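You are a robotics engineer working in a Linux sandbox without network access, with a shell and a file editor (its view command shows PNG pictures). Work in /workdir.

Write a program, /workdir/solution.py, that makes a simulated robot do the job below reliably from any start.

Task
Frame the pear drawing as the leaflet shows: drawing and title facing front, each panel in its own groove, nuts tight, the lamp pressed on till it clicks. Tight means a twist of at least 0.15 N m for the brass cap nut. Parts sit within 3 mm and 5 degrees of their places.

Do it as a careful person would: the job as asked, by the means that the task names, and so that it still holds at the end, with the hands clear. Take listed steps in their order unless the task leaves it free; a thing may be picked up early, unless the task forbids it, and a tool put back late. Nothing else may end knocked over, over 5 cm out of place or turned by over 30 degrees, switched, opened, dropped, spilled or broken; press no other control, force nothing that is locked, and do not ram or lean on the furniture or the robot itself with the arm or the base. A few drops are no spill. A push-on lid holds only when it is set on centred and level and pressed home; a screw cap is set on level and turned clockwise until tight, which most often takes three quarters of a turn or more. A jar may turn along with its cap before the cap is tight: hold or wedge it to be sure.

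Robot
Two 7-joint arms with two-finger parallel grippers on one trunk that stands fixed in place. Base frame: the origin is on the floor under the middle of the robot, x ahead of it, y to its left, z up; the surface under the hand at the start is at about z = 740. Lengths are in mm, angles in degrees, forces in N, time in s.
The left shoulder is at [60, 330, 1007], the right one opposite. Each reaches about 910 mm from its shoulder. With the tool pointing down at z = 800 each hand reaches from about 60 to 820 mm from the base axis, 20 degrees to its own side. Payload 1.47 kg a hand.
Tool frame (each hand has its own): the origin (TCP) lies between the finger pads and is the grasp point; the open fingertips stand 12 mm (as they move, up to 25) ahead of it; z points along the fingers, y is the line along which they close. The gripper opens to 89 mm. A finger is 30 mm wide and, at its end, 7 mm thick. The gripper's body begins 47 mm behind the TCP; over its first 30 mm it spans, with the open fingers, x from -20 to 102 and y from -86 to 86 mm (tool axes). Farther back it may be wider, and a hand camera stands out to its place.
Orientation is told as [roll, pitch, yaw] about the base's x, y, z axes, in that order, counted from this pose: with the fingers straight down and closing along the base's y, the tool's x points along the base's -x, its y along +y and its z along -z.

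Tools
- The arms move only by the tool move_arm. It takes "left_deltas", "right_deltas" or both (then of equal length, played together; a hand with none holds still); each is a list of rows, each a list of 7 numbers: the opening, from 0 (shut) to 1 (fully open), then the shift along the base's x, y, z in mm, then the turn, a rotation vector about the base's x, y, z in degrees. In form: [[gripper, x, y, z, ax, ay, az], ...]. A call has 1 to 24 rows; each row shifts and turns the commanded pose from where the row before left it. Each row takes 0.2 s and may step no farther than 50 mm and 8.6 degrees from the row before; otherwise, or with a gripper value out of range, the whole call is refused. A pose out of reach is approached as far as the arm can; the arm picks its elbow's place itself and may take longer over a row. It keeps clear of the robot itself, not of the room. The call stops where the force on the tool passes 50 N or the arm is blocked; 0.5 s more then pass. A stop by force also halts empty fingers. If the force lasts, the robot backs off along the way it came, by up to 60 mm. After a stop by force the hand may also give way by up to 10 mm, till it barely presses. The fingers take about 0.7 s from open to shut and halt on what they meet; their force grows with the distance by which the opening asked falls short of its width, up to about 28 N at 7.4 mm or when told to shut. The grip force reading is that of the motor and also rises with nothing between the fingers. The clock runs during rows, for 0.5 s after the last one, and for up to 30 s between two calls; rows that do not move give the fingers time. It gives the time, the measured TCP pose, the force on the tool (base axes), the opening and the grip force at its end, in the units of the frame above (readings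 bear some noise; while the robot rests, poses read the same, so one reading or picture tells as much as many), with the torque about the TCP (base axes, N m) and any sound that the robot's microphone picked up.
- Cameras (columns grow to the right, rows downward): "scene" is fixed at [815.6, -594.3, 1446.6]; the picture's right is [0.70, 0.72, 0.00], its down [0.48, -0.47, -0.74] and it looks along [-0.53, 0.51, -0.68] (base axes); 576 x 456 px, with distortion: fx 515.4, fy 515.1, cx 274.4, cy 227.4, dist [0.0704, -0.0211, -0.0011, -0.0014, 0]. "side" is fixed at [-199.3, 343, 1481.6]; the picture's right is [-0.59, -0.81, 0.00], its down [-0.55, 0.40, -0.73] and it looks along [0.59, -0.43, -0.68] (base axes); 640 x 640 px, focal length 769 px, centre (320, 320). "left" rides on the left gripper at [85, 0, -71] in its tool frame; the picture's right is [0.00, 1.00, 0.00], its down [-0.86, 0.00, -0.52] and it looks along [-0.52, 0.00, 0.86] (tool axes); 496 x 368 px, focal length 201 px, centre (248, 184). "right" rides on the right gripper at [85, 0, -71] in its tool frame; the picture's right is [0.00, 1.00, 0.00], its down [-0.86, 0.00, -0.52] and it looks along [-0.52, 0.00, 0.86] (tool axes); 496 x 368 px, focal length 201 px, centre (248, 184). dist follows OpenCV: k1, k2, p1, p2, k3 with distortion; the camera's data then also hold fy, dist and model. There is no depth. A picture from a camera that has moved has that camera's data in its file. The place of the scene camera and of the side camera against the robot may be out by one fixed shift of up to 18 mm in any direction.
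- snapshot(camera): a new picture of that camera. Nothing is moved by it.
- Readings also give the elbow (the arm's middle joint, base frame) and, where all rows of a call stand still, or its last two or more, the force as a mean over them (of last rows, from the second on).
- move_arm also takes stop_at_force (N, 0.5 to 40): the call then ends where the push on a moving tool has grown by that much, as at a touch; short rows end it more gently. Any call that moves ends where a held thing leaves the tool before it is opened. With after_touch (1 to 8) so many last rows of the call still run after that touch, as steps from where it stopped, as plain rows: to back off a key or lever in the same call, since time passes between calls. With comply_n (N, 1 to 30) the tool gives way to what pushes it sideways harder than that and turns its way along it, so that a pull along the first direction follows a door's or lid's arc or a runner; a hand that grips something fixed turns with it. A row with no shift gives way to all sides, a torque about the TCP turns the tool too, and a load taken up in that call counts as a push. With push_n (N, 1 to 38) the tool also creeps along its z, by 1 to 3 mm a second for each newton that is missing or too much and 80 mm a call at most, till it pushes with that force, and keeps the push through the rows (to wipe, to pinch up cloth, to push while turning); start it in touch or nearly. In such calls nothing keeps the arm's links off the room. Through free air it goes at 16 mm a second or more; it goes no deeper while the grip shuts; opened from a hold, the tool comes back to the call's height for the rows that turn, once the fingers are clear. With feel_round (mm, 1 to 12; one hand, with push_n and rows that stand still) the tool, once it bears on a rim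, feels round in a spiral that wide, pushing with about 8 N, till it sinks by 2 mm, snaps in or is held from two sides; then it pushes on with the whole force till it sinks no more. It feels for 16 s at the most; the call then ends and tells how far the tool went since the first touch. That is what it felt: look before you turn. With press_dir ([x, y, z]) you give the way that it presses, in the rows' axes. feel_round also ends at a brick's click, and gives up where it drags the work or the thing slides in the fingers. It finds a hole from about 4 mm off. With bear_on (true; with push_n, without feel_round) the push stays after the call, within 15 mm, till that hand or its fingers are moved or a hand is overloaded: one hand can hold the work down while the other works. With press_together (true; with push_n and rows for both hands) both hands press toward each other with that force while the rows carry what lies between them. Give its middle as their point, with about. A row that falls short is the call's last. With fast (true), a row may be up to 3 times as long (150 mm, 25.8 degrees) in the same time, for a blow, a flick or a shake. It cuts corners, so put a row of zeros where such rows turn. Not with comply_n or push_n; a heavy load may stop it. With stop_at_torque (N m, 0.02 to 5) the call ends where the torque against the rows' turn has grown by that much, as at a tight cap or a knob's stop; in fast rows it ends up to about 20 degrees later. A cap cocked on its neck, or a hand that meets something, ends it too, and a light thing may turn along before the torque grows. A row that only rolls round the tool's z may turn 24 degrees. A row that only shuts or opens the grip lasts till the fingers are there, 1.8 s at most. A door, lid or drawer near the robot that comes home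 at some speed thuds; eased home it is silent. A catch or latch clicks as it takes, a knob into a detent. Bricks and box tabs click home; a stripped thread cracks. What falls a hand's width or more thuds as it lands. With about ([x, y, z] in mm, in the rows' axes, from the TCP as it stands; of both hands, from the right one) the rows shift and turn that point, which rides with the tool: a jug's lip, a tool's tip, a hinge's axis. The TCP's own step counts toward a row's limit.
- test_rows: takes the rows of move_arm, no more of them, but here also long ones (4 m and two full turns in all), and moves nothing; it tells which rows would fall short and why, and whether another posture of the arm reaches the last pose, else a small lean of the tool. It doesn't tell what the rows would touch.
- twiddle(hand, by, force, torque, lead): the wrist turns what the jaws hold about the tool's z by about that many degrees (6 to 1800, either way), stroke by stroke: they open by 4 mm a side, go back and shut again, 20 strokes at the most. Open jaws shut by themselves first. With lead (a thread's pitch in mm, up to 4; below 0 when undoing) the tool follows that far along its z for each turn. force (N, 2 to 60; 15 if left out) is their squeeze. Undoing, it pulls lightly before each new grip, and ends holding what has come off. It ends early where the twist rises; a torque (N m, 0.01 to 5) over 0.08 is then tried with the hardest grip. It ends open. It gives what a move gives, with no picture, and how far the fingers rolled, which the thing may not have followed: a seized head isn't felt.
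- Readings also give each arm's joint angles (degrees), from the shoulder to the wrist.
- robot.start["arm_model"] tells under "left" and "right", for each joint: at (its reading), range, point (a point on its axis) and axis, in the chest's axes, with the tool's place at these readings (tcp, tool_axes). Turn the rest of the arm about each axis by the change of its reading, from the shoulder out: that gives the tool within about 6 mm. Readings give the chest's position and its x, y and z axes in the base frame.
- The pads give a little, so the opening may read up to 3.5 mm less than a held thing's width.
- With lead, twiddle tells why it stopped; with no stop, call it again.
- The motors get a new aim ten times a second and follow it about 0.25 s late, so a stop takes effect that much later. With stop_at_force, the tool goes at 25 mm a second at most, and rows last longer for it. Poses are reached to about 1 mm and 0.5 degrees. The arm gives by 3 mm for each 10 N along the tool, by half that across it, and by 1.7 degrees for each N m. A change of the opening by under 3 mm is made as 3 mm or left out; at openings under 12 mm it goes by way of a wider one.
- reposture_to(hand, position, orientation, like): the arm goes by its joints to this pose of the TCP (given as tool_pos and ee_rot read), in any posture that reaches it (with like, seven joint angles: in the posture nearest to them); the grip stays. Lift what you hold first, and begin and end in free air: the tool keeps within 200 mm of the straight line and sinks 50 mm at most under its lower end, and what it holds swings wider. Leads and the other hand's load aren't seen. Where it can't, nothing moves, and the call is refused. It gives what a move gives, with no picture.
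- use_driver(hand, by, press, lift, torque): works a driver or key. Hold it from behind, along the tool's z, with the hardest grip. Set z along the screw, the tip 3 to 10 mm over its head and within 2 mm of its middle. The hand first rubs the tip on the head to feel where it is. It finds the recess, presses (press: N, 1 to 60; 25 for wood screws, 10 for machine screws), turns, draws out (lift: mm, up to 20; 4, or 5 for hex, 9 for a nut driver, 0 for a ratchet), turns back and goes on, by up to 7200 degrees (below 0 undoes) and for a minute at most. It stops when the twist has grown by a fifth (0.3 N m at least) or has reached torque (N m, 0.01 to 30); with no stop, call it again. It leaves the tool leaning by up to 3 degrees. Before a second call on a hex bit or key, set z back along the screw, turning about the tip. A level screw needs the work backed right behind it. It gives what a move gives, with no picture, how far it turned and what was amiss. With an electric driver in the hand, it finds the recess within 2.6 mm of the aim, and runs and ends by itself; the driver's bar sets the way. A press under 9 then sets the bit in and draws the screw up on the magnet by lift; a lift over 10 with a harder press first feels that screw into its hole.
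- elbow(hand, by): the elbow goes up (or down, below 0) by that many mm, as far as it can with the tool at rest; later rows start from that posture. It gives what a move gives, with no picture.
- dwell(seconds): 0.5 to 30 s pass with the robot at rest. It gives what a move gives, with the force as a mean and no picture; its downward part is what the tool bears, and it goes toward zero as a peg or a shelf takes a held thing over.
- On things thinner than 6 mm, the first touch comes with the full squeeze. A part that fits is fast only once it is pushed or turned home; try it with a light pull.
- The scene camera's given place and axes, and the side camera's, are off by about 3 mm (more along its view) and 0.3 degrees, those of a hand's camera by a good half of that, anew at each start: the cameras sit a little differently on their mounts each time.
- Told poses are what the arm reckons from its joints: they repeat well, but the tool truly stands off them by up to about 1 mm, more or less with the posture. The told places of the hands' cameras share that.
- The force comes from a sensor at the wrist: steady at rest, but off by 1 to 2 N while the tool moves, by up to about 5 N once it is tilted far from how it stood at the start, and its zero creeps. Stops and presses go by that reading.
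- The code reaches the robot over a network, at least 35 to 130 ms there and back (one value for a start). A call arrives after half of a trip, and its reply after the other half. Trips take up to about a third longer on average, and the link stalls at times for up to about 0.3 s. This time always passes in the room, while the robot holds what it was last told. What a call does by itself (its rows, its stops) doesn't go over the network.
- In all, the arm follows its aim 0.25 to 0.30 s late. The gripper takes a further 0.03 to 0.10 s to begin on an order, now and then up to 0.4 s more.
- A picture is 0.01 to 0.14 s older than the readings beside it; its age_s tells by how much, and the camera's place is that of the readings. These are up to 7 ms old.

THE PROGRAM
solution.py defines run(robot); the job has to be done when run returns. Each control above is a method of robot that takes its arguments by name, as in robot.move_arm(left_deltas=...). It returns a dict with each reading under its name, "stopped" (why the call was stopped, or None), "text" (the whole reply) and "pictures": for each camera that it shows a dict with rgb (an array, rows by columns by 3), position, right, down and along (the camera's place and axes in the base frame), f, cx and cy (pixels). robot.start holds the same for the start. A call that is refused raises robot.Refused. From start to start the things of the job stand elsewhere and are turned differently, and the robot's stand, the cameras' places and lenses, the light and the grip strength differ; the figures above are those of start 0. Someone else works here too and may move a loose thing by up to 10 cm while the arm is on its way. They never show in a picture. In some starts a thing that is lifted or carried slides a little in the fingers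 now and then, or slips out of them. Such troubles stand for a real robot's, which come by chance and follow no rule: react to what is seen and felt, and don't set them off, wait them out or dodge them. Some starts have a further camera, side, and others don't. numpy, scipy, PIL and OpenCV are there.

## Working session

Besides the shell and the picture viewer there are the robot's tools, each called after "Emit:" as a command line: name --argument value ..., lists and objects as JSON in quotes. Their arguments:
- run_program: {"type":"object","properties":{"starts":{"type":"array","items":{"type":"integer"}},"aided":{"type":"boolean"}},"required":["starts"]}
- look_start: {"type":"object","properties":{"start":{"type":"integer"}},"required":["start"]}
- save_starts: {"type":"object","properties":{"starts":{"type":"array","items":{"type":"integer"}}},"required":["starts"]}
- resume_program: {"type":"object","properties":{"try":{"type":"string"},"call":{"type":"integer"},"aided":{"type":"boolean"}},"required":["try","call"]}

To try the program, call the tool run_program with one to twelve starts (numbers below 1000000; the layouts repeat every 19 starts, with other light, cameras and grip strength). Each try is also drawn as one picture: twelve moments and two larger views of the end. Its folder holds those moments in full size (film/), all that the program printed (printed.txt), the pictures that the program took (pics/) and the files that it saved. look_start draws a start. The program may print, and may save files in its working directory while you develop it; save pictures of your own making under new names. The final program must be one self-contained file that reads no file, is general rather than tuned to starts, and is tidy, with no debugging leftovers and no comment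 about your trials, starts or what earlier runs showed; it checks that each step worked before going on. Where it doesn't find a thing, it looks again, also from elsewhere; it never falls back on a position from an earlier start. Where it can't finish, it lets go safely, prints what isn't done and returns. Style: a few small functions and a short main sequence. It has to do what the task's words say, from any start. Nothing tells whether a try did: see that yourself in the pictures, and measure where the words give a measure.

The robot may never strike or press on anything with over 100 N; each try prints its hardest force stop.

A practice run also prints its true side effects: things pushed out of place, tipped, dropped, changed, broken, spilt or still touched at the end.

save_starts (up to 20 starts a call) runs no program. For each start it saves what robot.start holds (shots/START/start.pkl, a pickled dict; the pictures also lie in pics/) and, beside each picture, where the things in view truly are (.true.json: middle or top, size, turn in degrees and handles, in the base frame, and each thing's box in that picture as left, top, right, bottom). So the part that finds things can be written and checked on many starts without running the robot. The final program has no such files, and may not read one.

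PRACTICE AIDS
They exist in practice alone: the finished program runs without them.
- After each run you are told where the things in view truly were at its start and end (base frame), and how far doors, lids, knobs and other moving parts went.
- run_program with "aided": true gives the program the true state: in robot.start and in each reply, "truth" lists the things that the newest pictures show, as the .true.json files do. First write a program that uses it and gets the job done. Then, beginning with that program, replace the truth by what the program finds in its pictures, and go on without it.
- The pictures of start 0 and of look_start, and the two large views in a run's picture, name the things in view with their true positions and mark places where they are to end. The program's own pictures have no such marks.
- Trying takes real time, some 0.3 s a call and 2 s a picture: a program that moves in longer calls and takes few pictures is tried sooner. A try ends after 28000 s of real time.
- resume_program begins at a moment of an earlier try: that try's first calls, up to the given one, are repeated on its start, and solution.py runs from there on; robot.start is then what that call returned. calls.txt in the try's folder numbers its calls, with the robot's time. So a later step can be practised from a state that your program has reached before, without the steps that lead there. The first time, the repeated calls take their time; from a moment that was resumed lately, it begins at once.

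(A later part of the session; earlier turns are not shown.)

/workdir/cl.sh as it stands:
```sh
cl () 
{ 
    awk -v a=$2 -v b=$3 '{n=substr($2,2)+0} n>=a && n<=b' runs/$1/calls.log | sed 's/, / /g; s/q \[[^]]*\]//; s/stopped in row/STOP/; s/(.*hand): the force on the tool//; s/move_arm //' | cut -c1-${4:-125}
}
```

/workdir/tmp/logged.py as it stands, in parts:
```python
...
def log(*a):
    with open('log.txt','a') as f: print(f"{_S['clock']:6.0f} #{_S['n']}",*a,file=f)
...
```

```bash
cd /workdir && cat > lg.sh <<'E'
# lg RUN from to : compact log
lg(){ awk -v a=$2 -v b=$3 '{n=substr($2,2)+0} n>=a && n<=b' runs/$1/log.txt | cut -c8- | sed 's/, / /g; s/-0\.0/0/g; s/\.0\b//g; s/  */ /g; s/\b0\./\./g; s/ tilt / t/' | cut -c1-${4:-135}; }
E
. ./lg.sh; lg 027_start2 0 420
```

```text
#26 survey 10 [501.1 -45.7] [('short rail' [305 217 751]) ('post' [613 -243 757]) ('post' [591 -230 779]) ('long rail' [371 -190 754]) 
#26 PLAN short rail right c17 w40 lean 6/0 tip[0 0 5] to short rail [506 -46 768] (0s real 76)
#29 seen [-.4 .2 .3 -.8 .1 -.2] support .58
#43 meas d [-.5 .1 1.4 -.1 0 0] goal [-.3 .3 -.3] off [-.2 -.2 30.6 -.1 0 .1] sup [.47 .24] err [.7 .4 .3] t3
#46 meas d [.2 1 0 .3 0 .1] goal [-.2 .2 -.4] off [.4 .9 16 .2 0 .2] sup [.43 .34] err [.3 1.5 .6] t3
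#47 dip aim [-.2 .2 -.4] foot [-1.1 1.6 1.5] F [-1.1 2.9 1.9]
#49 meas d [1.1 -1.6 -3.6 -.8 -.1 -.2] goal [-.3 .3 .3] off [.2 -.2 -2.3 -.9 0 -.1] sup [.41 .29] err [1.1 -.5 -3.1] t2
#54 meas d [-.4 .2 4 -.1 -1.4 .2] goal [-.4 .3 .2] off [.1 -.3 1 -.1 -1.4 -.1] sup [.34 .46] err [.6 -.7 1.2] t0
#54 PLAN post right c24 w40 lean 26/60 tip[0 0 79] to post [506 -152 754] (1s real 141)
#57 seen [-.8 1.3 1.4 -.2 .1 .1] support .59
#74 meas d [.3 -1.3 .2 -.1 -.2 0] goal [0 .3 -.2] off [.9 -2 35.8 -.1 .1 .1] sup [.55 .23] err [.5 .3 .6] t0
#77 meas d [-.2 1 -.5 .4 .1 0] goal [.1 .3 -.1] off [-.8 .8 21.4 .3 .2 .1] sup [.54 .24] err [1 .4 .3] t0
#78 dip aim [.1 .3 -.1] foot [-.1 .7 12] F [-.1 .5 -.6]
#80 meas d [0 -.1 .3 0 0 0] goal [.1 .3 -.2] off [-.2 .3 12.4 .3 .3 0] sup [.56 .21] err [.9 0 .2] t0
#83 meas d [.2 0 -.7 0 -.1 0] goal [.1 .3 -.1] off [.2 .2 21.4 .4 .2 .2] sup [.54 .26] err [1 .8 -.7] t0
#84 dip aim [.1 .3 -.1] foot [.2 .7 11.5] F [.2 .5 .1]
#86 meas d [0 -.1 .7 0 0 0] goal [.1 .3 -.1] off [.2 .4 12.4 .2 .1 -.1] sup [.58 .23] err [.8 .3 .2] t0
#89 meas d [.2 -.6 .4 -.3 -.1 0] goal [0 .3 -.1] off [.4 -1 22.4 0 0 0] sup [.53 .2] err [.7 .2 .3] t0
#90 dip aim [.1 -.3 -.1] foot [-.3 .6 11.5] F [.4 .4 -.7]
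#92 meas d [-.3 .3 -.9 .2 0 0] goal [0 .2 -.2] off [-.6 .7 10.8 .1 .2 -.1] sup [.54 .25] err [0 .6 -.3] t0
#97 meas d [.7 -.5 .2 -.5 -.3 -.7] goal [.2 .5 -.2] off [.1 -.8 .4 -.3 0 -.7] sup [.62 .28] err [1.7 -.8 .1] t0
#97 PLAN post left c55 w40 lean 15/15 tip[0 0 62] to rest [471 534 751] (16s real 250)
#104 seen [-1.3 -.1 .3 .2 -.1 .1] support .65
#118 meas d [-.6 .4 -.3 -.5 -.8 -.2] goal [0 0 0] off [-.5 -.5 20.3 -.2 -.8 -.2] sup [.6 .68] err [.4 -.1 .7] t90
#121 meas d [-.1 -.1 -.3 .1 .1 .1] goal [0 0 0] off [.2 .2 5 .2 -.2 -.1] sup [.38 .74] err [.2 -.2 0] t90
#122 dip aim [0 0 0] foot [.5 .8 .4] F [-1.9 -1.4 4.3]
#124 meas d [.4 -.1 .3 .1 .1 0] goal [0 0 0] off [.8 .7 .7 .3 -.3 -.1] sup [.41 .73] err [.8 .3 -.1] t90
#128 meas d [-.6 -.1 -.7 -.1 .3 0] goal [0 0 0] off [.3 .6 .1 .3 -.1 -.1] sup [.33 .73] err [.2 -.8 -.1] t90
#128 PLAN post left c30 w40 lean 30/60 tip[0 -1 151] to post [506 61 754] (0s real 321)
#131 seen [-.7 1.5 -.3 -.1 -.3 -.2] support .53
#145 meas d [.5 -.1 -.7 .1 0 .1] goal [-.3 .3 -.1] off [-.1 -1.7 36 0 .3 0] sup [.33 .67] err [1.1 .4 -1.2] t0
#148 meas d [.1 .2 -.5 0 0 0] goal [-.4 .1 -.1] off [.1 1.2 20.9 0 .3 0] sup [.41 .71] err [1.3 0 -2.2] t0
#149 dip aim [-.4 .1 -.1] foot [-.6 .2 6.3] F [-.1 -.4 -1.1]
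#151 meas d [.3 -.1 2.9 .2 -.1 0] goal [-.4 .3 -.2] off [.1 -.1 9.3 .2 .2 .1] sup [.3 .62] err [1 -.4 1.1] t0
#156 meas d [.4 .3 -.5 -.1 -.3 .5] goal [-.4 .1 -.1] off [.5 .5 .5 0 0 .6] sup [.26 .76] err [1 .4 .4] t0
#156 PLAN backing board left c15 w3 lean 2/0 tip[0 0 114] to backing board [517 -46 784] (0s real 369)
#159 seen [.1 .1 0 0 .1 -.2] support .74
#171 meas d [.8 -2.2 1.8 -.1 -.2 .1] goal [0 .2 0] off [.5 -2.4 170.7 0 -.3 -.1] sup [.24 .46] err [.5 -.7 1.7] t0
#174 meas d [.2 .1 -.4 .1 0 0] goal [0 .2 0] off [.4 -.5 154.9 -.1 -.3 -.1] sup [.25 .5] err [.4 -.8 .8] t0
#175 dip aim [0 2.7 0] foot [0 4 149] F [-.2 -.4 -.5]
#177 meas d [-.4 -.2 .3 0 0 -.1] goal [.1 .2 0] off [-.5 3.7 149.3 .5 -.1 -.1] sup [.25 .52] err [.8 -.4 1.3] t0
#180 meas d [.4 .3 .2 0 0 0] goal [0 .2 0] off [.2 2.6 155.2 -.1 -.4 -.2] sup [.11 .52] err [.1 -.7 1.2] t0
#181 dip aim [2.5 .2 0] foot [2.7 -.2 150.3] F [-.4 -.4 1]
#183 meas d [-.2 .2 0 .2 -.1 0] goal [0 .2 0] off [2.5 -.1 150.3 0 -.4 -.2] sup [.22 .49] err [.3 -.6 1.3] t0
#186 meas d [0 .3 0 0 0 0] goal [0 .2 0] off [2.3 0 154.7 0 -.4 -.1] sup [.2 .52] err [.2 -.4 .7] t0
#187 dip aim [.1 -.4 0] foot [-.1 .2 139.1] F [-.7 -.3 -.8]
#189 meas d [.4 -.4 -.1 0 -.1 0] goal [.1 .2 0] off [.2 -.4 138.9 0 -.5 -.1] sup [.26 .54] err [1 -.8 .9] t0
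#193 press backing board 17.6 top [517.5 -45.4 932]
#197 PLAN pear drawing left c22 w3 lean 0/0 tip[0 0 135] to pear drawing [510 -46 784] (0s real 494)
#200 seen [.5 0 0 0 .2 0] support .52
#212 meas d [.4 1.6 1.5 .3 0 0] goal [0 0 -.1] off [.1 1.6 170.2 .3 .1 -.1] sup [.2 .24] err [.1 -.4 1.1] t0
#215 meas d [-.2 -.6 -.1 -.5 .1 .1] goal [-.1 0 -.1] off [.3 -.8 155.7 -.2 .3 0] sup [.24 .29] err [.4 -.2 .7] t0
#216 dip aim [-.1 0 -.1] foot [-.6 0 138.3] F [-.6 -.3 -.7]
#218 meas d [-.2 -.1 -.4 .3 0 -.1] goal [0 0 -.1] off [-.8 -.2 138 0 .2 -.1] sup [.33 .29] err [.4 .1 .8] t0
#222 press pear drawing 16.8 top [509.9 -45.7 931.8]
#226 PLAN window mount left c22 w3 lean 0/0 tip[0 0 135] to window mount [502 -46 784] (0s real 590)
#229 seen [.1 .1 0 0 0 -.5] support .42
#241 meas d [.3 5.4 -.3 2.8 .1 0] goal [0 .1 .1] off [.6 8.2 171.1 3.8 -.1 -.1] sup [.16 .45] err [-.2 -.1 1] t4
#244 meas d [.1 27.9 2.9 11.3 -.1 .1] goal [-.1 .1 0] off [.8 27 158.8 11.1 -.3 -.1] sup [.12 .41] err [.8 .3 1.4] t11
#247 meas d [.6 27.5 4.1 11.3 -.1 0] goal [0 .1 0] off [.2 27.7 158.4 11.3 0 -.2] sup [.28 .46] err [.5 -.4 1] t11
#250 meas d [-.3 26.8 3.4 11.4 .1 0] goal [-.1 .1 0] off [.5 26.8 158.6 11.4 -.1 .1] sup [.32 .41] err [.7 -.3 1] t11
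#252 dip aim [-.1 .1 0] foot [-.6 -1.9 139.7] F [0 -3.2 5.7]
#254 meas d [-.3 42.8 8 17.9 0 .1] goal [.1 -.1 -.1] off [-1 40.9 147.8 17.6 .2 -.2] sup [.47 .47] err [-.3 -.2 1.2] t18
#257 meas d [.2 -.5 .1 0 0 0] goal [-.1 0 -.1] off [-1.4 41.2 181.4 17.3 .7 0] sup [.4 .42] err [.7 -.4 .9] t17
#260 meas d [.3 23.5 2.4 10.1 -.1 .1] goal [-.1 .1 0] off [1.2 24.2 161.2 10.5 -.3 .1] sup [.5 .36] err [0 -.8 .9] t11
#263 meas d [-.5 0 .1 0 0 -.2] goal [-.1 .1 -.1] off [1.3 20.5 163.8 8.7 -.4 .3] sup [.47 .36] err [.1 -.3 .8] t9
#266 meas d [-.1 .5 -.4 -.1 0 0] goal [0 -.2 .1] off [1.5 17.4 165.7 7 -.5 .2] sup [.54 .51] err [.2 -.4 .3] t7
#268 dip aim [0 -.2 .1] foot [2.6 13.4 166.2] F [-.6 -.7 .9]
#270 meas d [0 -.5 .3 0 0 .1] goal [-.1 .1 .1] off [2.6 12.8 166.4 6.4 -.7 .7] sup [.59 .43] err [-.1 -.9 1] t6
#273 meas d [.3 -.1 .1 0 0 0] goal [-.1 .1 0] off [1.6 12.9 166.8 6.3 -.5 .2] sup [.58 .4] err [.2 -.7 1.4] t6
#276 meas d [.3 -.1 .5 0 0 0] goal [0 0 0] off [3 10.1 169.4 5 -.9 .5] sup [.66 .51] err [.2 0 1.1] t5
#279 meas d [-.1 .3 -.3 .1 0 0] goal [-.1 0 0] off [3.1 9.4 170.3 4.4 -1.2 .3] sup [.65 .46] err [-.1 -.9 1.1] t5
#282 meas d [.1 0 0 0 0 -.1] goal [-.1 .1 .1] off [3.8 8 170.9 3.9 -1.1 .4] sup [.62 .42] err [.5 -.5 1.7] t4
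#284 dip aim [-.1 -.5 .1] foot [4.5 8.2 170.8] F [-.7 -.4 1.6]
#286 meas d [-.2 0 0 0 .1 0] goal [-.2 0 0] off [4.5 8.2 170.8 3.9 -1.2 .7] sup [.54 .44] err [.1 -.4 1.6] t4
#289 meas d [-.3 .2 -.3 .1 0 0] goal [0 0 .1] off [5.7 11.6 168.6 5.1 -1.7 .8] sup [.57 .52] err [-.1 -.7 1.4] t5
#292 meas d [.7 .2 .5 0 0 0] goal [-.2 0 0] off [4.9 8.6 170.6 4.1 -1.4 .6] sup [.48 .42] err [.3 -.3 1.4] t4
#295 meas d [-.4 -.4 -.2 -.1 0 0] goal [-.1 -.1 0] off [5.1 8.2 171.3 3.7 -1.5 .7] sup [.56 .47] err [.5 -.4 1.1] t4
#298 meas d [.2 .7 .1 .1 0 0] goal [-.1 -.1 -.1] off [4.2 6.5 173.1 2.7 -1 .7] sup [.53 .45] err [.1 .2 1.9] t3
#300 dip aim [.4 .6 -.1] foot [3.8 5.8 173.3] F [-.3 -.2 1.4]
#302 meas d [-.1 -.4 -.2 -.1 0 .1] goal [-.1 0 0] off [3.8 5.4 173.1 2.5 -1.1 .5] sup [.6 .47] err [.8 -.5 1] t3
#305 meas d [-.3 -.1 .1 0 .1 -.1] goal [-.1 0 0] off [4.9 9.1 170.4 4.2 -1.4 .8] sup [.64 .44] err [.3 -.1 1.1] t4
#308 meas d [.3 0 -.4 0 0 0] goal [-.1 .1 .1] off [5.3 6.6 171 3.6 -1.5 .5] sup [.51 .47] err [.6 -.7 .9] t4
#311 meas d [.1 .1 .1 0 0 0] goal [-.2 0 .1] off [5 6.4 171.4 3.3 -1.5 .5] sup [.55 .47] err [.3 -.5 1.3] t4
#314 meas d [-.1 .4 .5 .1 0 .1] goal [-.1 -.1 -.1] off [3.8 5.2 173.8 2.4 -1 .5] sup [.62 .48] err [-.1 .3 1.7] t3
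#316 dip aim [-1.1 -.3 -.1] foot [-1.6 -1.3 149.2] F [-.6 -.3 1.1]
#318 meas d [-.5 -1.3 -.2 -.4 -.1 0] goal [.1 0 0] off [-2.2 -2.6 149 .5 -.3 .3] sup [.69 .44] err [-.2 -.9 .9] t1
#321 meas d [0 0 -.1 .1 0 0] goal [.1 0 0] off [-2.6 -3.3 155.9 .3 -.3 .3] sup [.58 .36] err [-.5 -.4 .8] t1
#324 meas d [.7 .1 -.5 0 0 0] goal [-.2 0 0] off [1 .1 154.6 -.1 0 -.2] sup [.4 .33] err [.2 -.4 .5] t0
#325 dip aim [.9 -.6 0] foot [.6 -.4 138.8] F [-.7 -.2 .2]
#327 meas d [0 .1 0 -.1 0 0] goal [0 -.1 .1] off [.6 -.2 138.8 -.2 0 -.2] sup [.64 .47] err [.9 -.7 .8] t0
#331 press window mount 27.6 top [502.3 -45.7 932]
#336 PLAN clear pane left c21 w3 lean 1/0 tip[0 0 135] to clear pane [495 -46 784] (0s real 913)
#339 seen [.4 .2 0 -.1 .4 -.1] support .43
#351 meas d [.6 -.9 .8 .2 0 .1] goal [-.1 -.2 0] off [.9 -.7 169 .3 -.2 .2] sup [.13 .34] err [.5 -1 1] t0
#354 meas d [0 .1 .1 0 0 0] goal [-.1 -.1 0] off [-1 .1 154.8 .1 .5 -.3] sup [.15 .23] err [.4 -.9 1.7] t1
#355 dip aim [-.1 2.4 0] foot [-.3 4.1 149.1] F [-.3 -.6 1]
#357 meas d [.1 -.2 .3 -.1 0 0] goal [-.1 -.2 .1] off [-.2 4.2 149.3 .6 .5 -.3] sup [.11 .24] err [.3 -.5 1.4] t1
#360 meas d [.3 .1 .2 0 0 0] goal [-.1 -.3 .1] off [.4 2.9 155.9 -.1 .4 -.4] sup [.05 .25] err [.6 -1 1] t0
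#361 dip aim [2.4 -.3 .1] foot [2.2 -.5 150.4] F [-.5 -.5 .2]
#363 meas d [-.4 .4 -.6 .1 0 0] goal [0 -.1 0] off [1.9 0 149.8 .2 .4 -.4] sup [.06 .23] err [.3 -1 .8] t0
#366 meas d [0 .3 .2 .1 0 0] goal [-.1 -.1 0] off [2.1 -.2 155.4 .1 .4 -.4] sup [.04 .32] err [.5 -1.1 1.4] t0
#367 dip aim [0 -.7 0] foot [-.1 -1 139.1] F [-.5 -.4 -.7]
#369 meas d [.3 0 -.1 -.1 0 .1] goal [-.1 -.1 0] off [.3 -.9 139 0 .4 -.2] sup [.06 .38] err [.6 -.6 1] t0
#373 press clear pane 18.3 top [494.8 -45.8 932]
#377 PLAN long rail left c15 w40 lean 0/0 tip[0 0 5] to long rail [506 -46 933] (0s real 1056)
#381 seen [-1.2 1.2 -.1 .1 -.1 .1] support .84
#393 meas d [0 -1 1.4 0 0 .2] goal [.2 -.1 -.1] off [-.4 -.7 48.4 .1 0 .1] sup [.65 .52] err [-.1 -.5 .3] t0
#396 meas d [-.1 .3 -.1 -.1 0 0] goal [.2 -.1 0] off [.4 .1 32.6 0 -.1 .1] sup [.67 .54] err [-.3 -.6 .5] t0
#397 dip aim [.2 -.1 0] foot [.2 -.1 16.6] F [-.8 -.3 -1.1]
#399 meas d [.1 .1 .1 0 0 0] goal [.2 -.1 -.1] off [.1 .1 16.8 0 0 .1] sup [.65 .54] err [-.6 -.7 .7] t0
#404 meas d [.7 1.8 -.7 .1 -.6 .1] goal [0 -.1 0] off [.9 .6 .1 0 -.5 0] sup [.3 .55] err [.8 -.2 .1] t0
#404 PLAN nut right c5 w24 lean 0/0 tip[0 0 3] to nut [506 -152 949] (3s real 1122)
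#408 seen [-1.9 1.7 .2 0 0 0] support .65
```

```bash
cd /workdir && . ./lg.sh; lg 027_start2 404 560 150 | head -50; . ./cl.sh; cl 027_start2 226 266 150
```

```text
#404 meas d [.7 1.8 -.7 .1 -.6 .1] goal [0 -.1 0] off [.9 .6 .1 0 -.5 0] sup [.3 .55] err [.8 -.2 .1] t0
#404 PLAN nut right c5 w24 lean 0/0 tip[0 0 3] to nut [506 -152 949] (3s real 1122)
#408 seen [-1.9 1.7 .2 0 0 0] support .65
#421 meas d [0 0 0 0 0 0] goal [-.2 .4 0] off [.1 -1.9 30.4 -.1 -.2 0] sup [.21 .14] err [.3 -.1 1.3] t0
#424 meas d [0 0 0 0 0 0] goal [-.3 .4 0] off [.2 .6 16.8 -.1 -.2 0] sup [.2 .14] err [.3 .4 .7] t0
#425 dip aim [-.3 .4 0] foot [-.1 .5 7.3] F [-.4 -.2 .9]
#427 meas d [0 0 0 0 0 0] goal [-.4 .5 0] off [.2 0 7.3 -.1 -.2 0] sup [.23 .18] err [.2 -.1 1.2] t0
#429 ! right twiddle [505.3 -150.8 981.6] [0 -.2 .2] [.04 02 0] None {'fingers rolled': 1060 'strokes': 7}
#430 ! right twiddle [504.5 -151.6 979.4] [-.3 .1 .4] [01 05 0] None {'fingers rolled': 900 'strokes': 6}
#431 ! right twiddle [504.9 -150.7 979.3] [0 -.2 .6] [.04 0 0] the twist at the wrist rose to the torque asked for {'fingers rolled': 252 'strokes': 4
#433 PLAN nut right c5 w24 lean 0/0 tip[0 0 3] to nut [506 60 949] (1s real 1539)
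#436 seen [-1.3 1 .1 0 0 0] support .71
#449 meas d [0 0 0 0 0 0] goal [-.2 .1 -.1] off [-.8 -.5 30.7 .1 -.1 -.1] sup [.39 .22] err [-.1 -.1 .5] t0
#452 meas d [0 0 0 0 0 0] goal [-.2 0 0] off [.7 .3 17 .1 -.1 -.1] sup [.42 .24] err [-.6 -.4 -.1] t0
#453 dip aim [-.2 0 0] foot [-.4 .5 6.6] F [-.3 .1 .8]
#455 meas d [0 0 0 0 0 0] goal [.1 0 0] off [-.4 .5 6.6 .1 -.2 -.1] sup [.37 .25] err [-.4 -.2 .5] t0
#457 ! right twiddle [505.9 59.3 979.8] [.2 -.1 .4] [.02 .02 0] None {'fingers rolled': 1050 'strokes': 7}
#458 ! right twiddle [506.4 58.3 977.4] [.1 -.3 .5] [.05 0 0] None {'fingers rolled': 900 'strokes': 6}
#459 ! right twiddle [507.3 59.1 978.6] [-.1 -.4 .2] [.06 02 0] the twist at the wrist rose to the torque asked for {'fingers rolled': 213 'strokes': 
#461 PLAN lamp arm right c16 w12 lean 0/0 tip[-9 0 38] to lamp arm [506 -46 949] (2s real 1886)
#464 seen [-2.1 1.3 .2 .1 -.2 -.1] support .74
#476 meas d [1.6 -.3 1.2 -.1 -1 -.1] goal [-.2 .4 .1] off [1.8 -.6 47.2 .1 -1 .1] sup [.48 .14] err [1.8 0 .4] t1
#479 meas d [0 0 -.2 0 .5 0] goal [-.2 .5 0] off [.1 .2 31.9 -.1 .4 0] sup [.48 .24] err [1.8 0 .6] t1
#480 dip aim [-.2 .5 0] foot [-.3 1 15.4] F [.1 .3 -.1]
#482 meas d [-1.1 -.3 -.3 0 .8 0] goal [-.4 .4 .1] off [-1 .3 15 0 1.2 0] sup [.47 .13] err [.8 0 -.1] t1
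#487 meas d [-.4 -.5 -.4 0 .3 -.5] goal [-.3 .4 .1] off [-.3 -.3 .4 0 .1 -.5] sup [.48 .28] err [1.1 -.4 0] t2
#487 PLAN lamp right c16 w22 lean 0/0 tip[0 0 5] to lamp [467 -46 998] (0s real 1945)
#490 seen [-1.2 2 .3 -.3 .5 -.1] support .56
#502 meas d [-.1 0 1.7 .4 0 -.3] goal [-.3 .4 -.1] off [0 -.8 29.9 .4 -.2 .3] sup [.46 .32] err [.8 -.1 1.8] t1
#505 meas d [-.2 -.4 -1.1 -1.3 0 .1] goal [-.4 .7 -.1] off [-.6 -.5 12.8 -1.2 .1 .4] sup [.5 .23] err [.2 -.4 -.4] t0
#508 meas d [.4 .6 .2 0 0 -.1] goal [-.2 1.1 -.1] off [.7 .1 14.3 -.2 -.1 .6] sup [.56 .15] err [.6 .5 .1] t1
#509 dip aim [-.2 1.1 -.1] foot [-.5 1.2 1.8] F [-.1 -.4 1.1]
#511 meas d [0 -.4 -.4 -.1 0 .1] goal [-.3 1 0] off [-.2 -.2 1.4 -.2 0 .3] sup [.55 .17] err [.7 .1 .4] t1
#513 press lamp 1.4 top [466.8 -44.7 1013.9]
#522 ! right move_arm [467 -43.7 1035.9] [-7.7 -1.4 31.9] [09 .18 .01] None {'heard': 'snap'}
#525 >>> Trouble: the lamp doesn't go home
#545 survey 8 [500.7 -45.6] [('lamp' [266 464 771]) ('title' [361 244 763])]
#545 PLAN lamp left c15 w22 lean 22/0 tip[0 0 3] to lamp [467 -46 998] (0s real 2086)
#549 seen [.3 .2 0 0 0 0] support .06
#549 >>> Trouble: the lamp is no longer where it was
   400 #226 l 2  [509.4 -45.3 995.9] [0.1 -0.1 90.1] F [-0.2 -0.9 -0.4] M [0.13 -0.03 0.0] w 0.0   
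   402 #227 l 1  [509.5 -45.4 996.1] [0.1 -0.1 90.1] F [-0.3 -0.7 -0.3] M [0.11 -0.05 0.0] w 14.9   
   405 #228 l 15  [436.4 240.5 969.4] [0.6 -0.1 89.9] F [-0.5 -0.6 -0.1] M [0.1 -0.07 0.0] w 14.9   
   407 #230 l 3  [436.9 241.5 933.8] [0.1 0.2 89.3] F [-0.4 -0.7 -0.1] M [0.1 -0.05 0.0] w 14.9   
   408 #231 l 5 8 [437.5 241.6 909.2] [0.1 0.2 89.3] F [-0.5 -0.4 0.0] M [0.06 -0.08 0.0] w 14.9   
   410 #232 l 1  [436.8 240.6 909.1] [0.2 0.2 89.3] F [-1.0 0.0 -0.1] M [0.09 0.0 0.25] w 3.1   
   412 #233 l 7 20 [437.3 240.5 940.2] [0.1 0.2 88.8] F [-0.5 -0.5 -0.5] M [0.06 -0.07 -0.01] w 2.8   
   413 #234 l 5  [436.7 241.2 1074.2] [0.1 0.2 89.3] F [-0.4 -0.7 -0.8] M [0.1 -0.06 -0.01] w 2.8   
   416 #235 l 13  [502.0 -31.7 1132.4] [0.0 -0.1 90.5] F [-0.3 -0.4 -0.3] M [0.06 -0.04 0.01] w 2.8   
   420 #237 r 3  [361.6 -81.1 1078.9] [57.1 12.4 -70.7] F [-0.7 -0.5 0.7] M [0.01 0.02 0.02] w 52.4   
   421 #239 l 5 8 [502.1 -45.2 1114.9] [-0.2 -0.9 90.0] F [-0.6 -0.6 5.3] M [0.57 -0.08 0.0] w 2.8   
   423 #242 l 4 8 [501.9 -43.4 1099.8] [-0.3 3.0 89.9] F [-0.7 -1.9 5.8] M [0.53 -0.1 0.02] w 2.8   
   425 #245 l 2 8 [501.8 -39.8 1097.2] [0.1 14.0 89.9] F [-0.1 -1.5 4.4] M [0.44 -0.13 -0.02] w 3.1   
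   426 #248 l 2 8 [501.9 -36.4 1095.1] [-0.1 25.4 90.1] F [0.0 -1.5 4.8] M [0.5 -0.12 0.0] w 3.1   
   428 #251 l 2 8 [502.1 -32.6 1092.2] [0.3 36.9 90.1] F [0.4 -2.1 4.8] M [0.46 -0.16 -0.03] w 3.1   
   431 #252 l 12 5 [501.6 -33.9 1076.7] [0.2 37.1 89.9] F [0.0 -3.2 5.7] M [0.45 -0.13 0.0] w 2.8   
   433 #255 l 4  [502.0 -32.0 1110.4] [0.7 37.5 90.4] F [-0.3 -0.4 -0.3] M [0.05 -0.06 0.05] w 3.1   
   435 #258 l 5 8 [502.0 -29.0 1089.6] [-0.6 54.4 89.5] F [-0.9 -0.6 5.5] M [0.54 0.02 0.12] w 3.1   
   436 #261 l 2 8 [502.4 -28.3 1092.2] [-0.8 56.2 89.7] F [-0.5 -0.5 0.9] M [0.12 -0.01 0.09] w 3.1  STOP 2  changed by as much as was asked; the comm
   438 #264 l 3 8 [502.4 -27.8 1094.8] [-1.1 57.9 89.3] F [-0.3 0.0 1.7] M [0.21 0.01 0.07] w 3.1  STOP 3  changed by as much as was asked; the comman
```

```bash
cd /workdir && . ./lg.sh; . ./cl.sh; cl 027_start2 511 526 140; cl 027_start2 190 196 140;  grep -v "meas d" runs/027_start1/log.txt | cut -c8- | sed 's/, / /g; s/-0\.0/0/g; s/\.0\b//g; s/  */ /g; s/\b0\./\./g' | cut -c1-130 | head -90
```

```text
  1076 #512 r 1  [466.4 -45.1 1028.9] [0.1 0.7 -90.9] F [0.1 -0.1 0.5] M [0.02 0.0 0.0] w 34.4   
  1078 #513 r 6  [465.8 -45.6 1088.4] [0.0 0.7 -90.9] F [0.0 -0.3 0.3] M [0.05 -0.02 0.0] w 34.4   
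  1079 #514 r 1  [467.0 -45.8 1088.6] [0.0 0.7 -90.9] F [-0.2 -0.3 0.4] M [0.05 -0.04 0.0] w 0.0   
  1080 #515 r 2  [466.0 -44.7 1055.5] [-0.1 0.3 -90.2] F [-0.1 -0.1 0.6] M [0.02 -0.02 0.0] w 0.0   
  1084 #516 r 12 6 [467.1 -44.4 1038.8] [0.1 -0.3 -89.7] F [-0.2 0.1 1.5] M [0.05 -0.03 0.01] w 0.0  STOP 12  changed by as much as was aske
  1084 #517 r 1  [467.2 -45.0 1041.9] [-0.1 0.3 -90.2] F [-0.2 -0.2 0.5] M [0.04 -0.04 0.0] w 0.0   
  1086 #518 r 7 14 [466.4 -44.2 1037.8] [0.4 -0.1 -89.7] F [-2.0 -0.8 12.2] M [-0.01 -0.01 -0.01] w 0.0   
  1087 #519 r 1  [466.8 -44.3 1038.2] [0.0 0.0 -90.1] F [-0.8 0.3 6.8] M [0.05 0.02 0.02] w 0.0   
  1089 #520 r 6 22 [466.2 -44.1 1037.3] [0.4 0.2 -90.1] F [-4.5 -1.1 20.6] M [-0.04 0.09 0.0] w 0.0   
  1090 #521 r 1  [466.8 -44.3 1037.5] [-0.4 0.2 -89.9] F [-3.6 0.3 15.3] M [0.01 0.06 0.02] w 0.0   
  1092 #522 r 7 30 [467.0 -43.7 1035.9] [0.9 0.1 -90.1] F [-7.7 -1.4 31.9] M [-0.09 0.18 0.01] w 0.0   {'heard': 'snap'}
  1093 #523 r 1  [466.7 -44.1 1035.9] [-0.3 0.3 -89.8] F [-5.5 0.7 23.3] M [0.01 0.12 0.03] w 0.0   
  1095 #524 r 8 38 [467.0 -43.9 1035.6] [0.3 0.3 -90.0] F [-10.0 -0.7 41.9] M [-0.09 0.19 0.01] w 0.0   
  1096 #525 r 2  [466.4 -49.7 1048.1] [-1.2 -1.2 -90.2] F [0.5 -0.1 0.1] M [0.03 0.05 0.0] w 0.0   
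  1098 #526 r 4  [467.3 -48.9 1078.8] [-1.1 -1.2 -90.3] F [0.1 -0.1 0.2] M [0.03 0.0 0.0] w 0.0   
   341 #190 l 24 10 [516.4 -43.3 965.8] [0.5 0.3 90.0] F [-0.2 -0.4 -1.0] M [0.06 -0.13 0.0] w 2.8   
   343 #191 l 7 10 [516.3 -44.0 938.3] [0.5 0.4 90.0] F [-0.4 -0.4 -1.0] M [0.03 -0.1 -0.02] w 2.8   
   344 #192 l 1  [516.3 -44.0 938.4] [0.5 0.4 90.0] F [-0.4 0.0 -0.3] M [0.01 -0.06 0.0] w 14.9   
   346 #193 l 6  [516.5 -43.0 998.7] [0.5 0.4 90.0] F [-0.4 -0.3 -0.5] M [0.04 -0.07 -0.01] w 14.9   
   347 #194 l 1  [516.5 -42.9 998.6] [0.5 0.4 90.0] F [-0.4 -0.2 -0.4] M [0.03 -0.06 0.0] w 0.0   
   348 #195 l 3  [517.5 -45.4 989.1] [0.3 -0.1 90.0] F [-0.6 -0.4 -0.5] M [0.06 -0.09 0.0] w 0.0   
   353 #196 l 20 6 [518.6 -45.7 956.3] [0.1 0.1 90.0] F [-0.6 -0.3 0.4] M [0.07 -0.04 0.0] w 0.0  STOP 20  changed by as much as was asked; 
#22 survey 10 [501.2 6.3] [('short rail' [624 80 753]) ('post' [635 -39 763]) ('post' [375 -372 757]) ('long rail' [371 -139 754])
#22 PLAN post right c44 w40 lean 33/15 tip[0 0 62] to rest [670 -397 751] (17s real 80)
#25 seen [-.1 -.8 .5 -.1 -.1 .3] support .66
#31 ! right move_arm [693.6 -341.9 873.2] [0 -.6 .1] [.08 02 0] stopped in row 21 (right hand): the held thing left the tool; the 
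#31 >>> Trouble: the post slipped out of the fingers
#48 survey 8 [500.2 6.2] [('short rail' [623 80 752]) ('post' [374 -372 757]) ('post' [712 -308 760]) ('long rail' [370 -139 754])
#48 PLAN short rail left c18 w40 lean 12/0 tip[0 0 5] to short rail [505 6 768] (0s real 159)
#51 seen [-.5 -.2 .7 .5 0 .6] support .82
#67 dip aim [.1 -.1 -.1] foot [-.1 -.4 .1] F [-.2 .2 -.1]
#74 PLAN post right c20 w22 lean 30/60 tip[3 0 95] to post [505 -100 754] (1s real 212)
#78 seen [.4 0 0 0 0 .3] support .18
#78 >>> Trouble: the post is no longer where it was
#98 survey 8 [501.4 6.9] [('post' [375 -371 757]) ('post' [644 -289 760]) ('long rail' [371 -138 754]) ('nut' [470 -254 756]) ('nu
#98 PLAN post left c21 w22 lean 60/30 tip[-7 0 109] to post [507 113 754] (1s real 270)
#103 seen [.2 1.1 0 -.1 0 0] support .78
#119 dip aim [-1.1 -.3 0] foot [-2.4 -.7 5.6] F [-1.1 .1 -.6]
#126 PLAN post right c26 w40 lean 45/45 tip[0 0 40] to post [506 -100 754] (0s real 332)
#130 seen [-.6 -.4 0 .1 0 -.3] support .61
#146 dip aim [-.2 0 0] foot [.5 .2 14] F [.2 -.4 .8]
#152 dip aim [-.1 0 0] foot [.2 -.2 13.8] F [0 -.1 .3]
#158 dip aim [-.2 -.6 0] foot [-.4 -1 10.8] F [-.8 -.3 -.3]
#163 press post 10.2 top [506 -99.5 960]
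#167 PLAN long rail left c15 w40 lean 0/0 tip[0 0 5] to long rail [506 7 933] (0s real 431)
#174 seen [.2 .6 -.4 .3 0 0] support .86
#190 dip aim [.1 -.2 0] foot [-.2 .4 16.8] F [.1 .8 -1.2]
#197 PLAN nut right c7 w24 lean 0/0 tip[0 0 3] to nut [506 -99 949] (3s real 496)
#201 seen [0 -1.1 .1 0 0 0] support .68
#218 SCAN nut
#219 dip aim [-.2 -.1 0] foot [.3 -.3 6.2] F [-.5 -.2 .7]
#221 dip aim [.8 -.1 0] foot [.5 -.1 6.3] F [-.3 -.2 -1.8]
#223 dip aim [-1.2 -.1 0] foot [-.5 -.1 6.1] F [0 -.1 -2]
#225 dip aim [-.2 .9 0] foot [-.4 .3 6.1] F [.1 -.4 -2.1]
#227 dip aim [-.2 -1.1 0] foot [-.4 -.5 6.1] F [0 .2 -1.7]
#229 dip aim [1.8 -.1 0] foot [1.2 -.6 6.5] F [-.2 -.1 -1.7]
#231 dip aim [-2.2 -.1 0] foot [-1.2 -.4 6.2] F [-.1 0 -2.1]
#233 dip aim [-.2 1.9 0] foot [-.8 1.2 6.1] F [.3 -.6 -2]
#235 dip aim [-.2 -2.1 0] foot [-.5 -1.2 6.1] F [-.1 .1 -1.9]
#236 END SCAN
#243 dip aim [.4 -.1 .1] foot [-.3 -.3 6.2] F [-.2 0 -1.7]
#248 ! right twiddle [505.7 -100.4 982.3] [-.3 -.1 .2] [.02 05 01] None {'fingers rolled': 1050 'strokes': 7}
#249 ! right twiddle [505.1 -100.8 979.6] [-.4 .1 .5] [01 06 01] None {'fingers rolled': 1080 'strokes': 7}
#250 ! right twiddle [505.5 -100.9 979.4] [-.3 -.1 .3] [.01 05 03] the twist at the wrist rose to the torque asked for {'fingers r
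#252 PLAN nut right c9 w24 lean 0/0 tip[0 0 3] to nut [506 113 949] (1s real 1060)
#255 seen [-.4 .7 .1 0 0 0] support .72
#273 dip aim [-.6 -.1 0] foot [-.9 -.2 6] F [-1.1 -.1 3.2]
#278 ! right twiddle [505.3 111 983.6] [-.2 -.3 -.2] [.04 03 01] None {'fingers rolled': 1080 'strokes': 7}
#279 ! right twiddle [504 110.9 982.5] [-.1 -.2 -.4] [.03 02 02] None {'fingers rolled': 1080 'strokes': 7}
#280 ! right twiddle [504.6 111.1 982.4] [-.5 -.3 -.4] [.04 08 02] the twist at the wrist rose to the torque asked for {'fingers r
#282 PLAN lamp arm right c16 w12 lean 0/0 tip[-9 0 38] to lamp arm [506 7 949] (2s real 1452)
#285 seen [0 -.8 -.1 0 -.1 -.1] support .74
#300 SCAN lamp arm
#301 dip aim [-.4 0 -.3] foot [-.4 -.6 15.5] F [-.3 -.4 -.7]
#303 dip aim [.6 0 -.3] foot [.2 .1 22.9] F [-1.1 -.7 -1.1]
#305 dip aim [-1.4 0 -.3] foot [-1.1 -.2 16.2] F [.1 -1.2 -.6]
#307 dip aim [-.4 1 -.3] foot [-.5 0 22.9] F [-.7 -.7 -1.1]
#309 dip aim [-.4 -1 -.3] foot [0 -.5 15.7] F [-.9 .3 -.4]
#311 dip aim [1.6 0 -.3] foot [1.2 .1 15.8] F [-1 -.5 -.7]
#313 dip aim [-2.4 0 -.3] foot [-2.8 .1 15.4] F [0 -.4 -1]
#315 dip aim [-.4 2 -.3] foot [-.7 2.2 25.2] F [-.5 -.4 -.2]
#317 dip aim [-.4 -2 -.3] foot [-.9 -.5 15.7] F [-.6 2.4 -.6]
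#318 END SCAN
#325 dip aim [-.5 0 -.3] foot [-.2 -.8 15.2] F [-.6 -.6 -.9]
#332 PLAN lamp right c17 w22 lean 0/0 tip[0 0 5] to lamp [467 7 998] (0s real 1577)
#335 seen [-.9 .4 -.1 .1 -.1 .5] support .71
#351 SCAN lamp
#352 dip aim [-.1 -.3 -.3] foot [-.9 .3 5.9] F [-1.2 -.7 -.1]
#354 dip aim [.9 -.3 -.3] foot [1.5 0 7.3] F [-.5 -.3 0]
#356 dip aim [-1.1 -.3 -.3] foot [-1.3 .2 4.9] F [-.6 -.3 -.7]
#358 dip aim [-.1 .7 -.3] foot [-.6 .7 5.9] F [-.9 -.5 -.3]
#360 dip aim [-.1 -1.3 -.3] foot [.6 -1 7.2] F [-.3 -.6 .1]
#362 dip aim [1.9 -.3 -.3] foot [1.7 -.9 7.2] F [-.3 -.4 -.1]
#364 dip aim [-2.1 -.3 -.3] foot [-1.7 0 2] F [-.4 -.1 -1]
#366 dip aim [-.1 1.7 -.3] foot [.3 2.5 7.2] F [-.2 -.3 -.2]
#368 dip aim [-.1 -2.3 -.3] foot [-.1 -1.9 5.4] F [-.6 0 -1.1]
#369 END SCAN
#376 dip aim [-.2 0 -.2] foot [-.3 0 1.4] F [-.5 -.4 -1]
#380 press lamp 2.2 top [466.9 6.8 1013.6]
#387 ! right move_arm [467.1 6.6 1035.8] [-4.9 -4.2 16.4] [-.15 .03 -.1] None {'heard': 'snap'}
#392 >>> Trouble: the lamp doesn't go home
#412 survey 8 [500.7 6.4] [('lamp' None) ('title' [361 296 763])]
#412 >>> Trouble: the lamp is not in sight
#430 survey 8 [500.2 5.6] [('lamp' [727 -66 795]) ('title' [361 296 763])]
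#430 >>> Trouble: no hand can take the lamp
#449 survey 8 [501.2 7] [('lamp' None) ('title' [360 296 763])]
#449 >>> Trouble: the lamp is not in sight
#467 survey 8 [500.1 6.1] [('lamp' None) ('title' [360 296 763])]
#467 >>> Trouble: the lamp is not in sight
#485 survey 8 [500.1 5.8] [('lamp' [727 -75 794]) ('title' [361 296 763])]
#485 >>> Trouble: no hand can take the lamp
#505 survey 8 [500.6 5.3] [('lamp' [730 -48 795]) ('title' [361 296 763])]
```

```bash
cd /workdir && . ./lg.sh; . ./cl.sh; lg 027_start16 0 130 160 | head -30; cl 027_start16 44 95 150
```

```text
#26 survey 10 [400.3 -44.2] [('short rail' [249 26 754]) ('post' [145 -511 861]) ('post' [471 -373 766]) ('long rail' [234 -263 754]) ('nut' [371 -305 756]) ('n
#26 PLAN short rail right c17 w40 lean 0/0 tip[0 0 5] to short rail [405 -44 768] (1s real 73)
#29 seen [0 -.5 -.1 0 0 .1] support .86
#41 meas d [-.1 0 1.6 -.2 0 -.1] goal [0 .1 .1] off [-1.1 -.4 31.9 -.1 -.1 -.3] sup [.41 .32] err [1.1 69.4 1] t0
#44 meas d [0 .8 -.7 -.4 0 .2] goal [-.1 .1 .2] off [.7 1 14.6 -.5 0 .4] sup [.39 .26] err [-.1 70.9 -1.2] t0
#45 dip aim [-.1 .1 .2] foot [-.3 .8 3.1] F [-2 -.2 5.4]
#47 meas d [.3 -2.4 .6 -5.9 0 -.1] goal [-.1 .1 .1] off [.2 -1.7 3.6 -6.9 0 .2] sup [.38 .24] err [.3 69.1 -7.3] t7
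#50 meas d [.1 -.1 -.1 -.3 0 0] goal [-.1 0 .1] off [-.4 -2.2 24.8 -6.6 0 .4] sup [.36 .28] err [-.2 68.5 -7.2] t6
#53 meas d [0 -.7 .1 .3 0 0] goal [-.1 0 .2] off [.1 -.8 15.2 .1 0 -.3] sup [.39 .27] err [.3 68.9 .4] t0
#54 dip aim [-.1 0 .2] foot [.6 .4 3.2] F [-1.5 -1 6.6]
#56 meas d [0 1.5 .4 -6.4 0 0] goal [-.1 .1 .1] off [.7 1.8 3.4 -6.8 0 -.3] sup [.43 .3] err [.9 70.5 -7.5] t7
#59 meas d [0 .1 -.1 .1 0 .1] goal [-.2 0 .1] off [.2 1.7 24.2 -6.2 0 -.1] sup [.4 .21] err [.3 70.3 -6.7] t6
#62 meas d [.1 .5 -.3 -.1 0 -.1] goal [-.1 -.1 .1] off [0 .7 16 0 .1 -.3] sup [.42 .28] err [.2 71.4 1.1] t0
#63 dip aim [-.1 -.7 .1] foot [.9 -.5 3.9] F [-1.2 0 8.2]
#65 meas d [0 -2.3 -.4 -7.1 0 .1] goal [-.1 0 .1] off [1 -2.9 3.3 -7.5 0 -.2] sup [.4 .26] err [.2 69.9 -8.7] t7
#68 meas d [.1 -1.5 .4 0 0 0] goal [-.2 0 .1] off [-.2 -4.4 24.3 -7.1 .2 -.3] sup [.37 .32] err [0 68.4 -7.7] t7
#71 meas d [-.3 -.4 .2 .2 0 0] goal [-.1 .2 .2] off [.8 -.8 16.2 0 -.3 .2] sup [.41 .27] err [-.1 68.1 1.3] t0
#72 dip aim [.4 .8 .2] foot [.3 1 4] F [-1 .3 6.5]
#74 meas d [.2 -.7 -.2 -6.5 0 0] goal [-.1 .1 .2] off [.6 .3 3.6 -6.9 -.4 .3] sup [.38 .37] err [-.3 68.1 -7.3] t7
#77 meas d [-.1 .9 .4 0 0 0] goal [-.1 .2 .1] off [.5 .4 24.4 -6.5 -.3 .2] sup [.38 .24] err [-.4 68.2 -6.5] t6
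#80 meas d [0 1.4 -.2 .1 0 0] goal [-.1 .1 .1] off [-.1 2.3 14.9 .2 .1 -.2] sup [.43 .23] err [.1 70.1 1] t0
#81 dip aim [-1.1 -.1 .1] foot [-.3 -.5 3.9] F [-2.3 .1 7.5]
#83 meas d [-.2 .2 -.2 -7 0 0] goal [-.1 .1 .2] off [-.5 -.4 3.5 -7.3 0 -.4] sup [.37 .31] err [.8 70.5 -8.3] t7
#86 meas d [.1 1.3 -.1 0 0 .1] goal [-.1 .2 .2] off [-1.4 .6 24.1 -6.8 0 -.2] sup [.36 .2] err [.8 72.4 -7.7] t7
#89 meas d [.1 -2.5 -.3 -.1 0 0] goal [-.1 .2 .2] off [.1 -1.8 16.2 0 .1 -.2] sup [.39 .25] err [.4 70.1 1.4] t0
#90 dip aim [.9 -.5 .2] foot [.7 -.6 3.9] F [.1 .1 .2]
#92 meas d [.2 -.5 -.4 -7.1 0 0] goal [-.1 .1 .2] off [1 -1.2 3.3 -7.5 .1 .2] sup [.38 .27] err [.2 69.6 -8.5] t7
#95 meas d [-.2 .6 .4 0 0 0] goal [0 .1 .2] off [.8 -.8 27.9 -7.5 0 .3] sup [.38 .2] err [.1 70.1 -7.9] t7
#98 meas d [0 -.1 -.2 -.2 0 0] goal [-.1 .2 .3] off [.6 -.9 16.5 0 .1 -.3] sup [.39 .14] err [.7 70 1.7] t1
#99 dip aim [-.5 1.5 .3] foot [-.6 1.6 5] F [.2 .8 .5]
   101 #45 r 12 10 [405.1 -44.1 799.1] [0.0 -0.4 -89.8] F [-2.0 -0.2 5.4] M [-0.32 0.06 -0.11] w 40.0   
   102 #48 r 3  [404.5 -44.8 820.4] [0.0 0.2 -89.6] F [-0.2 0.3 -0.7] M [0.0 -0.04 0.01] w 40.0   
   104 #51 r 2 8 [405.0 -46.0 810.8] [0.0 6.7 -90.2] F [-0.2 0.0 -1.0] M [0.03 -0.04 0.02] w 40.0   
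   107 #54 r 12 10 [405.6 -44.5 798.6] [0.0 6.1 -90.3] F [-1.5 -1.0 6.6] M [-0.33 0.06 -0.05] w 40.0   
   109 #57 r 3  [405.0 -45.0 819.5] [0.0 6.7 -90.2] F [0.1 0.1 -0.7] M [0.04 0.0 -0.01] w 40.0   
   110 #60 r 2 8 [404.8 -49.5 811.1] [-0.1 13.0 -90.2] F [0.1 0.3 -0.9] M [0.01 0.01 0.01] w 40.0   
   114 #63 r 12 10 [405.8 -50.5 798.9] [0.0 12.6 -90.2] F [-1.2 0.0 8.2] M [-0.27 0.08 -0.02] w 40.0   
   115 #66 r 3  [404.5 -50.7 819.4] [-0.2 13.0 -90.3] F [0.0 -0.2 -0.7] M [0.07 -0.01 0.0] w 40.0   
   117 #69 r 2 8 [405.6 -49.8 810.7] [0.3 19.9 -89.7] F [-0.1 0.0 -0.8] M [0.04 -0.02 0.02] w 40.0   
   120 #72 r 12 10 [405.2 -48.0 798.4] [0.4 19.5 -89.6] F [-1.0 0.3 6.5] M [-0.22 0.08 -0.06] w 40.0   
   122 #75 r 3  [405.2 -48.9 818.7] [0.3 19.9 -89.7] F [0.2 0.0 -1.0] M [0.06 0.02 0.01] w 40.0   
   123 #78 r 2 8 [404.8 -51.4 808.6] [-0.1 26.4 -90.2] F [0.1 0.6 -0.9] M [-0.02 0.0 0.01] w 40.0   
   126 #81 r 12 10 [404.6 -54.1 797.5] [0.0 26.0 -90.3] F [-2.3 0.1 7.5] M [-0.26 0.1 -0.03] w 40.0   
   128 #84 r 3  [403.6 -54.5 818.1] [0.0 26.4 -90.2] F [0.1 0.4 -0.4] M [-0.04 0.01 0.01] w 40.0   
   130 #87 r 3 8 [405.1 -57.5 808.9] [-0.1 33.4 -90.2] F [0.2 0.5 -0.7] M [-0.03 0.0 0.02] w 40.0   
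   133 #90 r 12 10 [405.8 -56.3 796.5] [-0.1 33.0 -89.8] F [0.1 0.1 0.2] M [-0.01 -0.01 0.02] w 40.0  STOP 12  changed by as much as was asked; the co
   135 #93 r 3  [405.9 -56.4 820.7] [-0.1 33.0 -89.7] F [0.3 0.1 -0.7] M [0.02 0.03 0.04] w 40.0   
```

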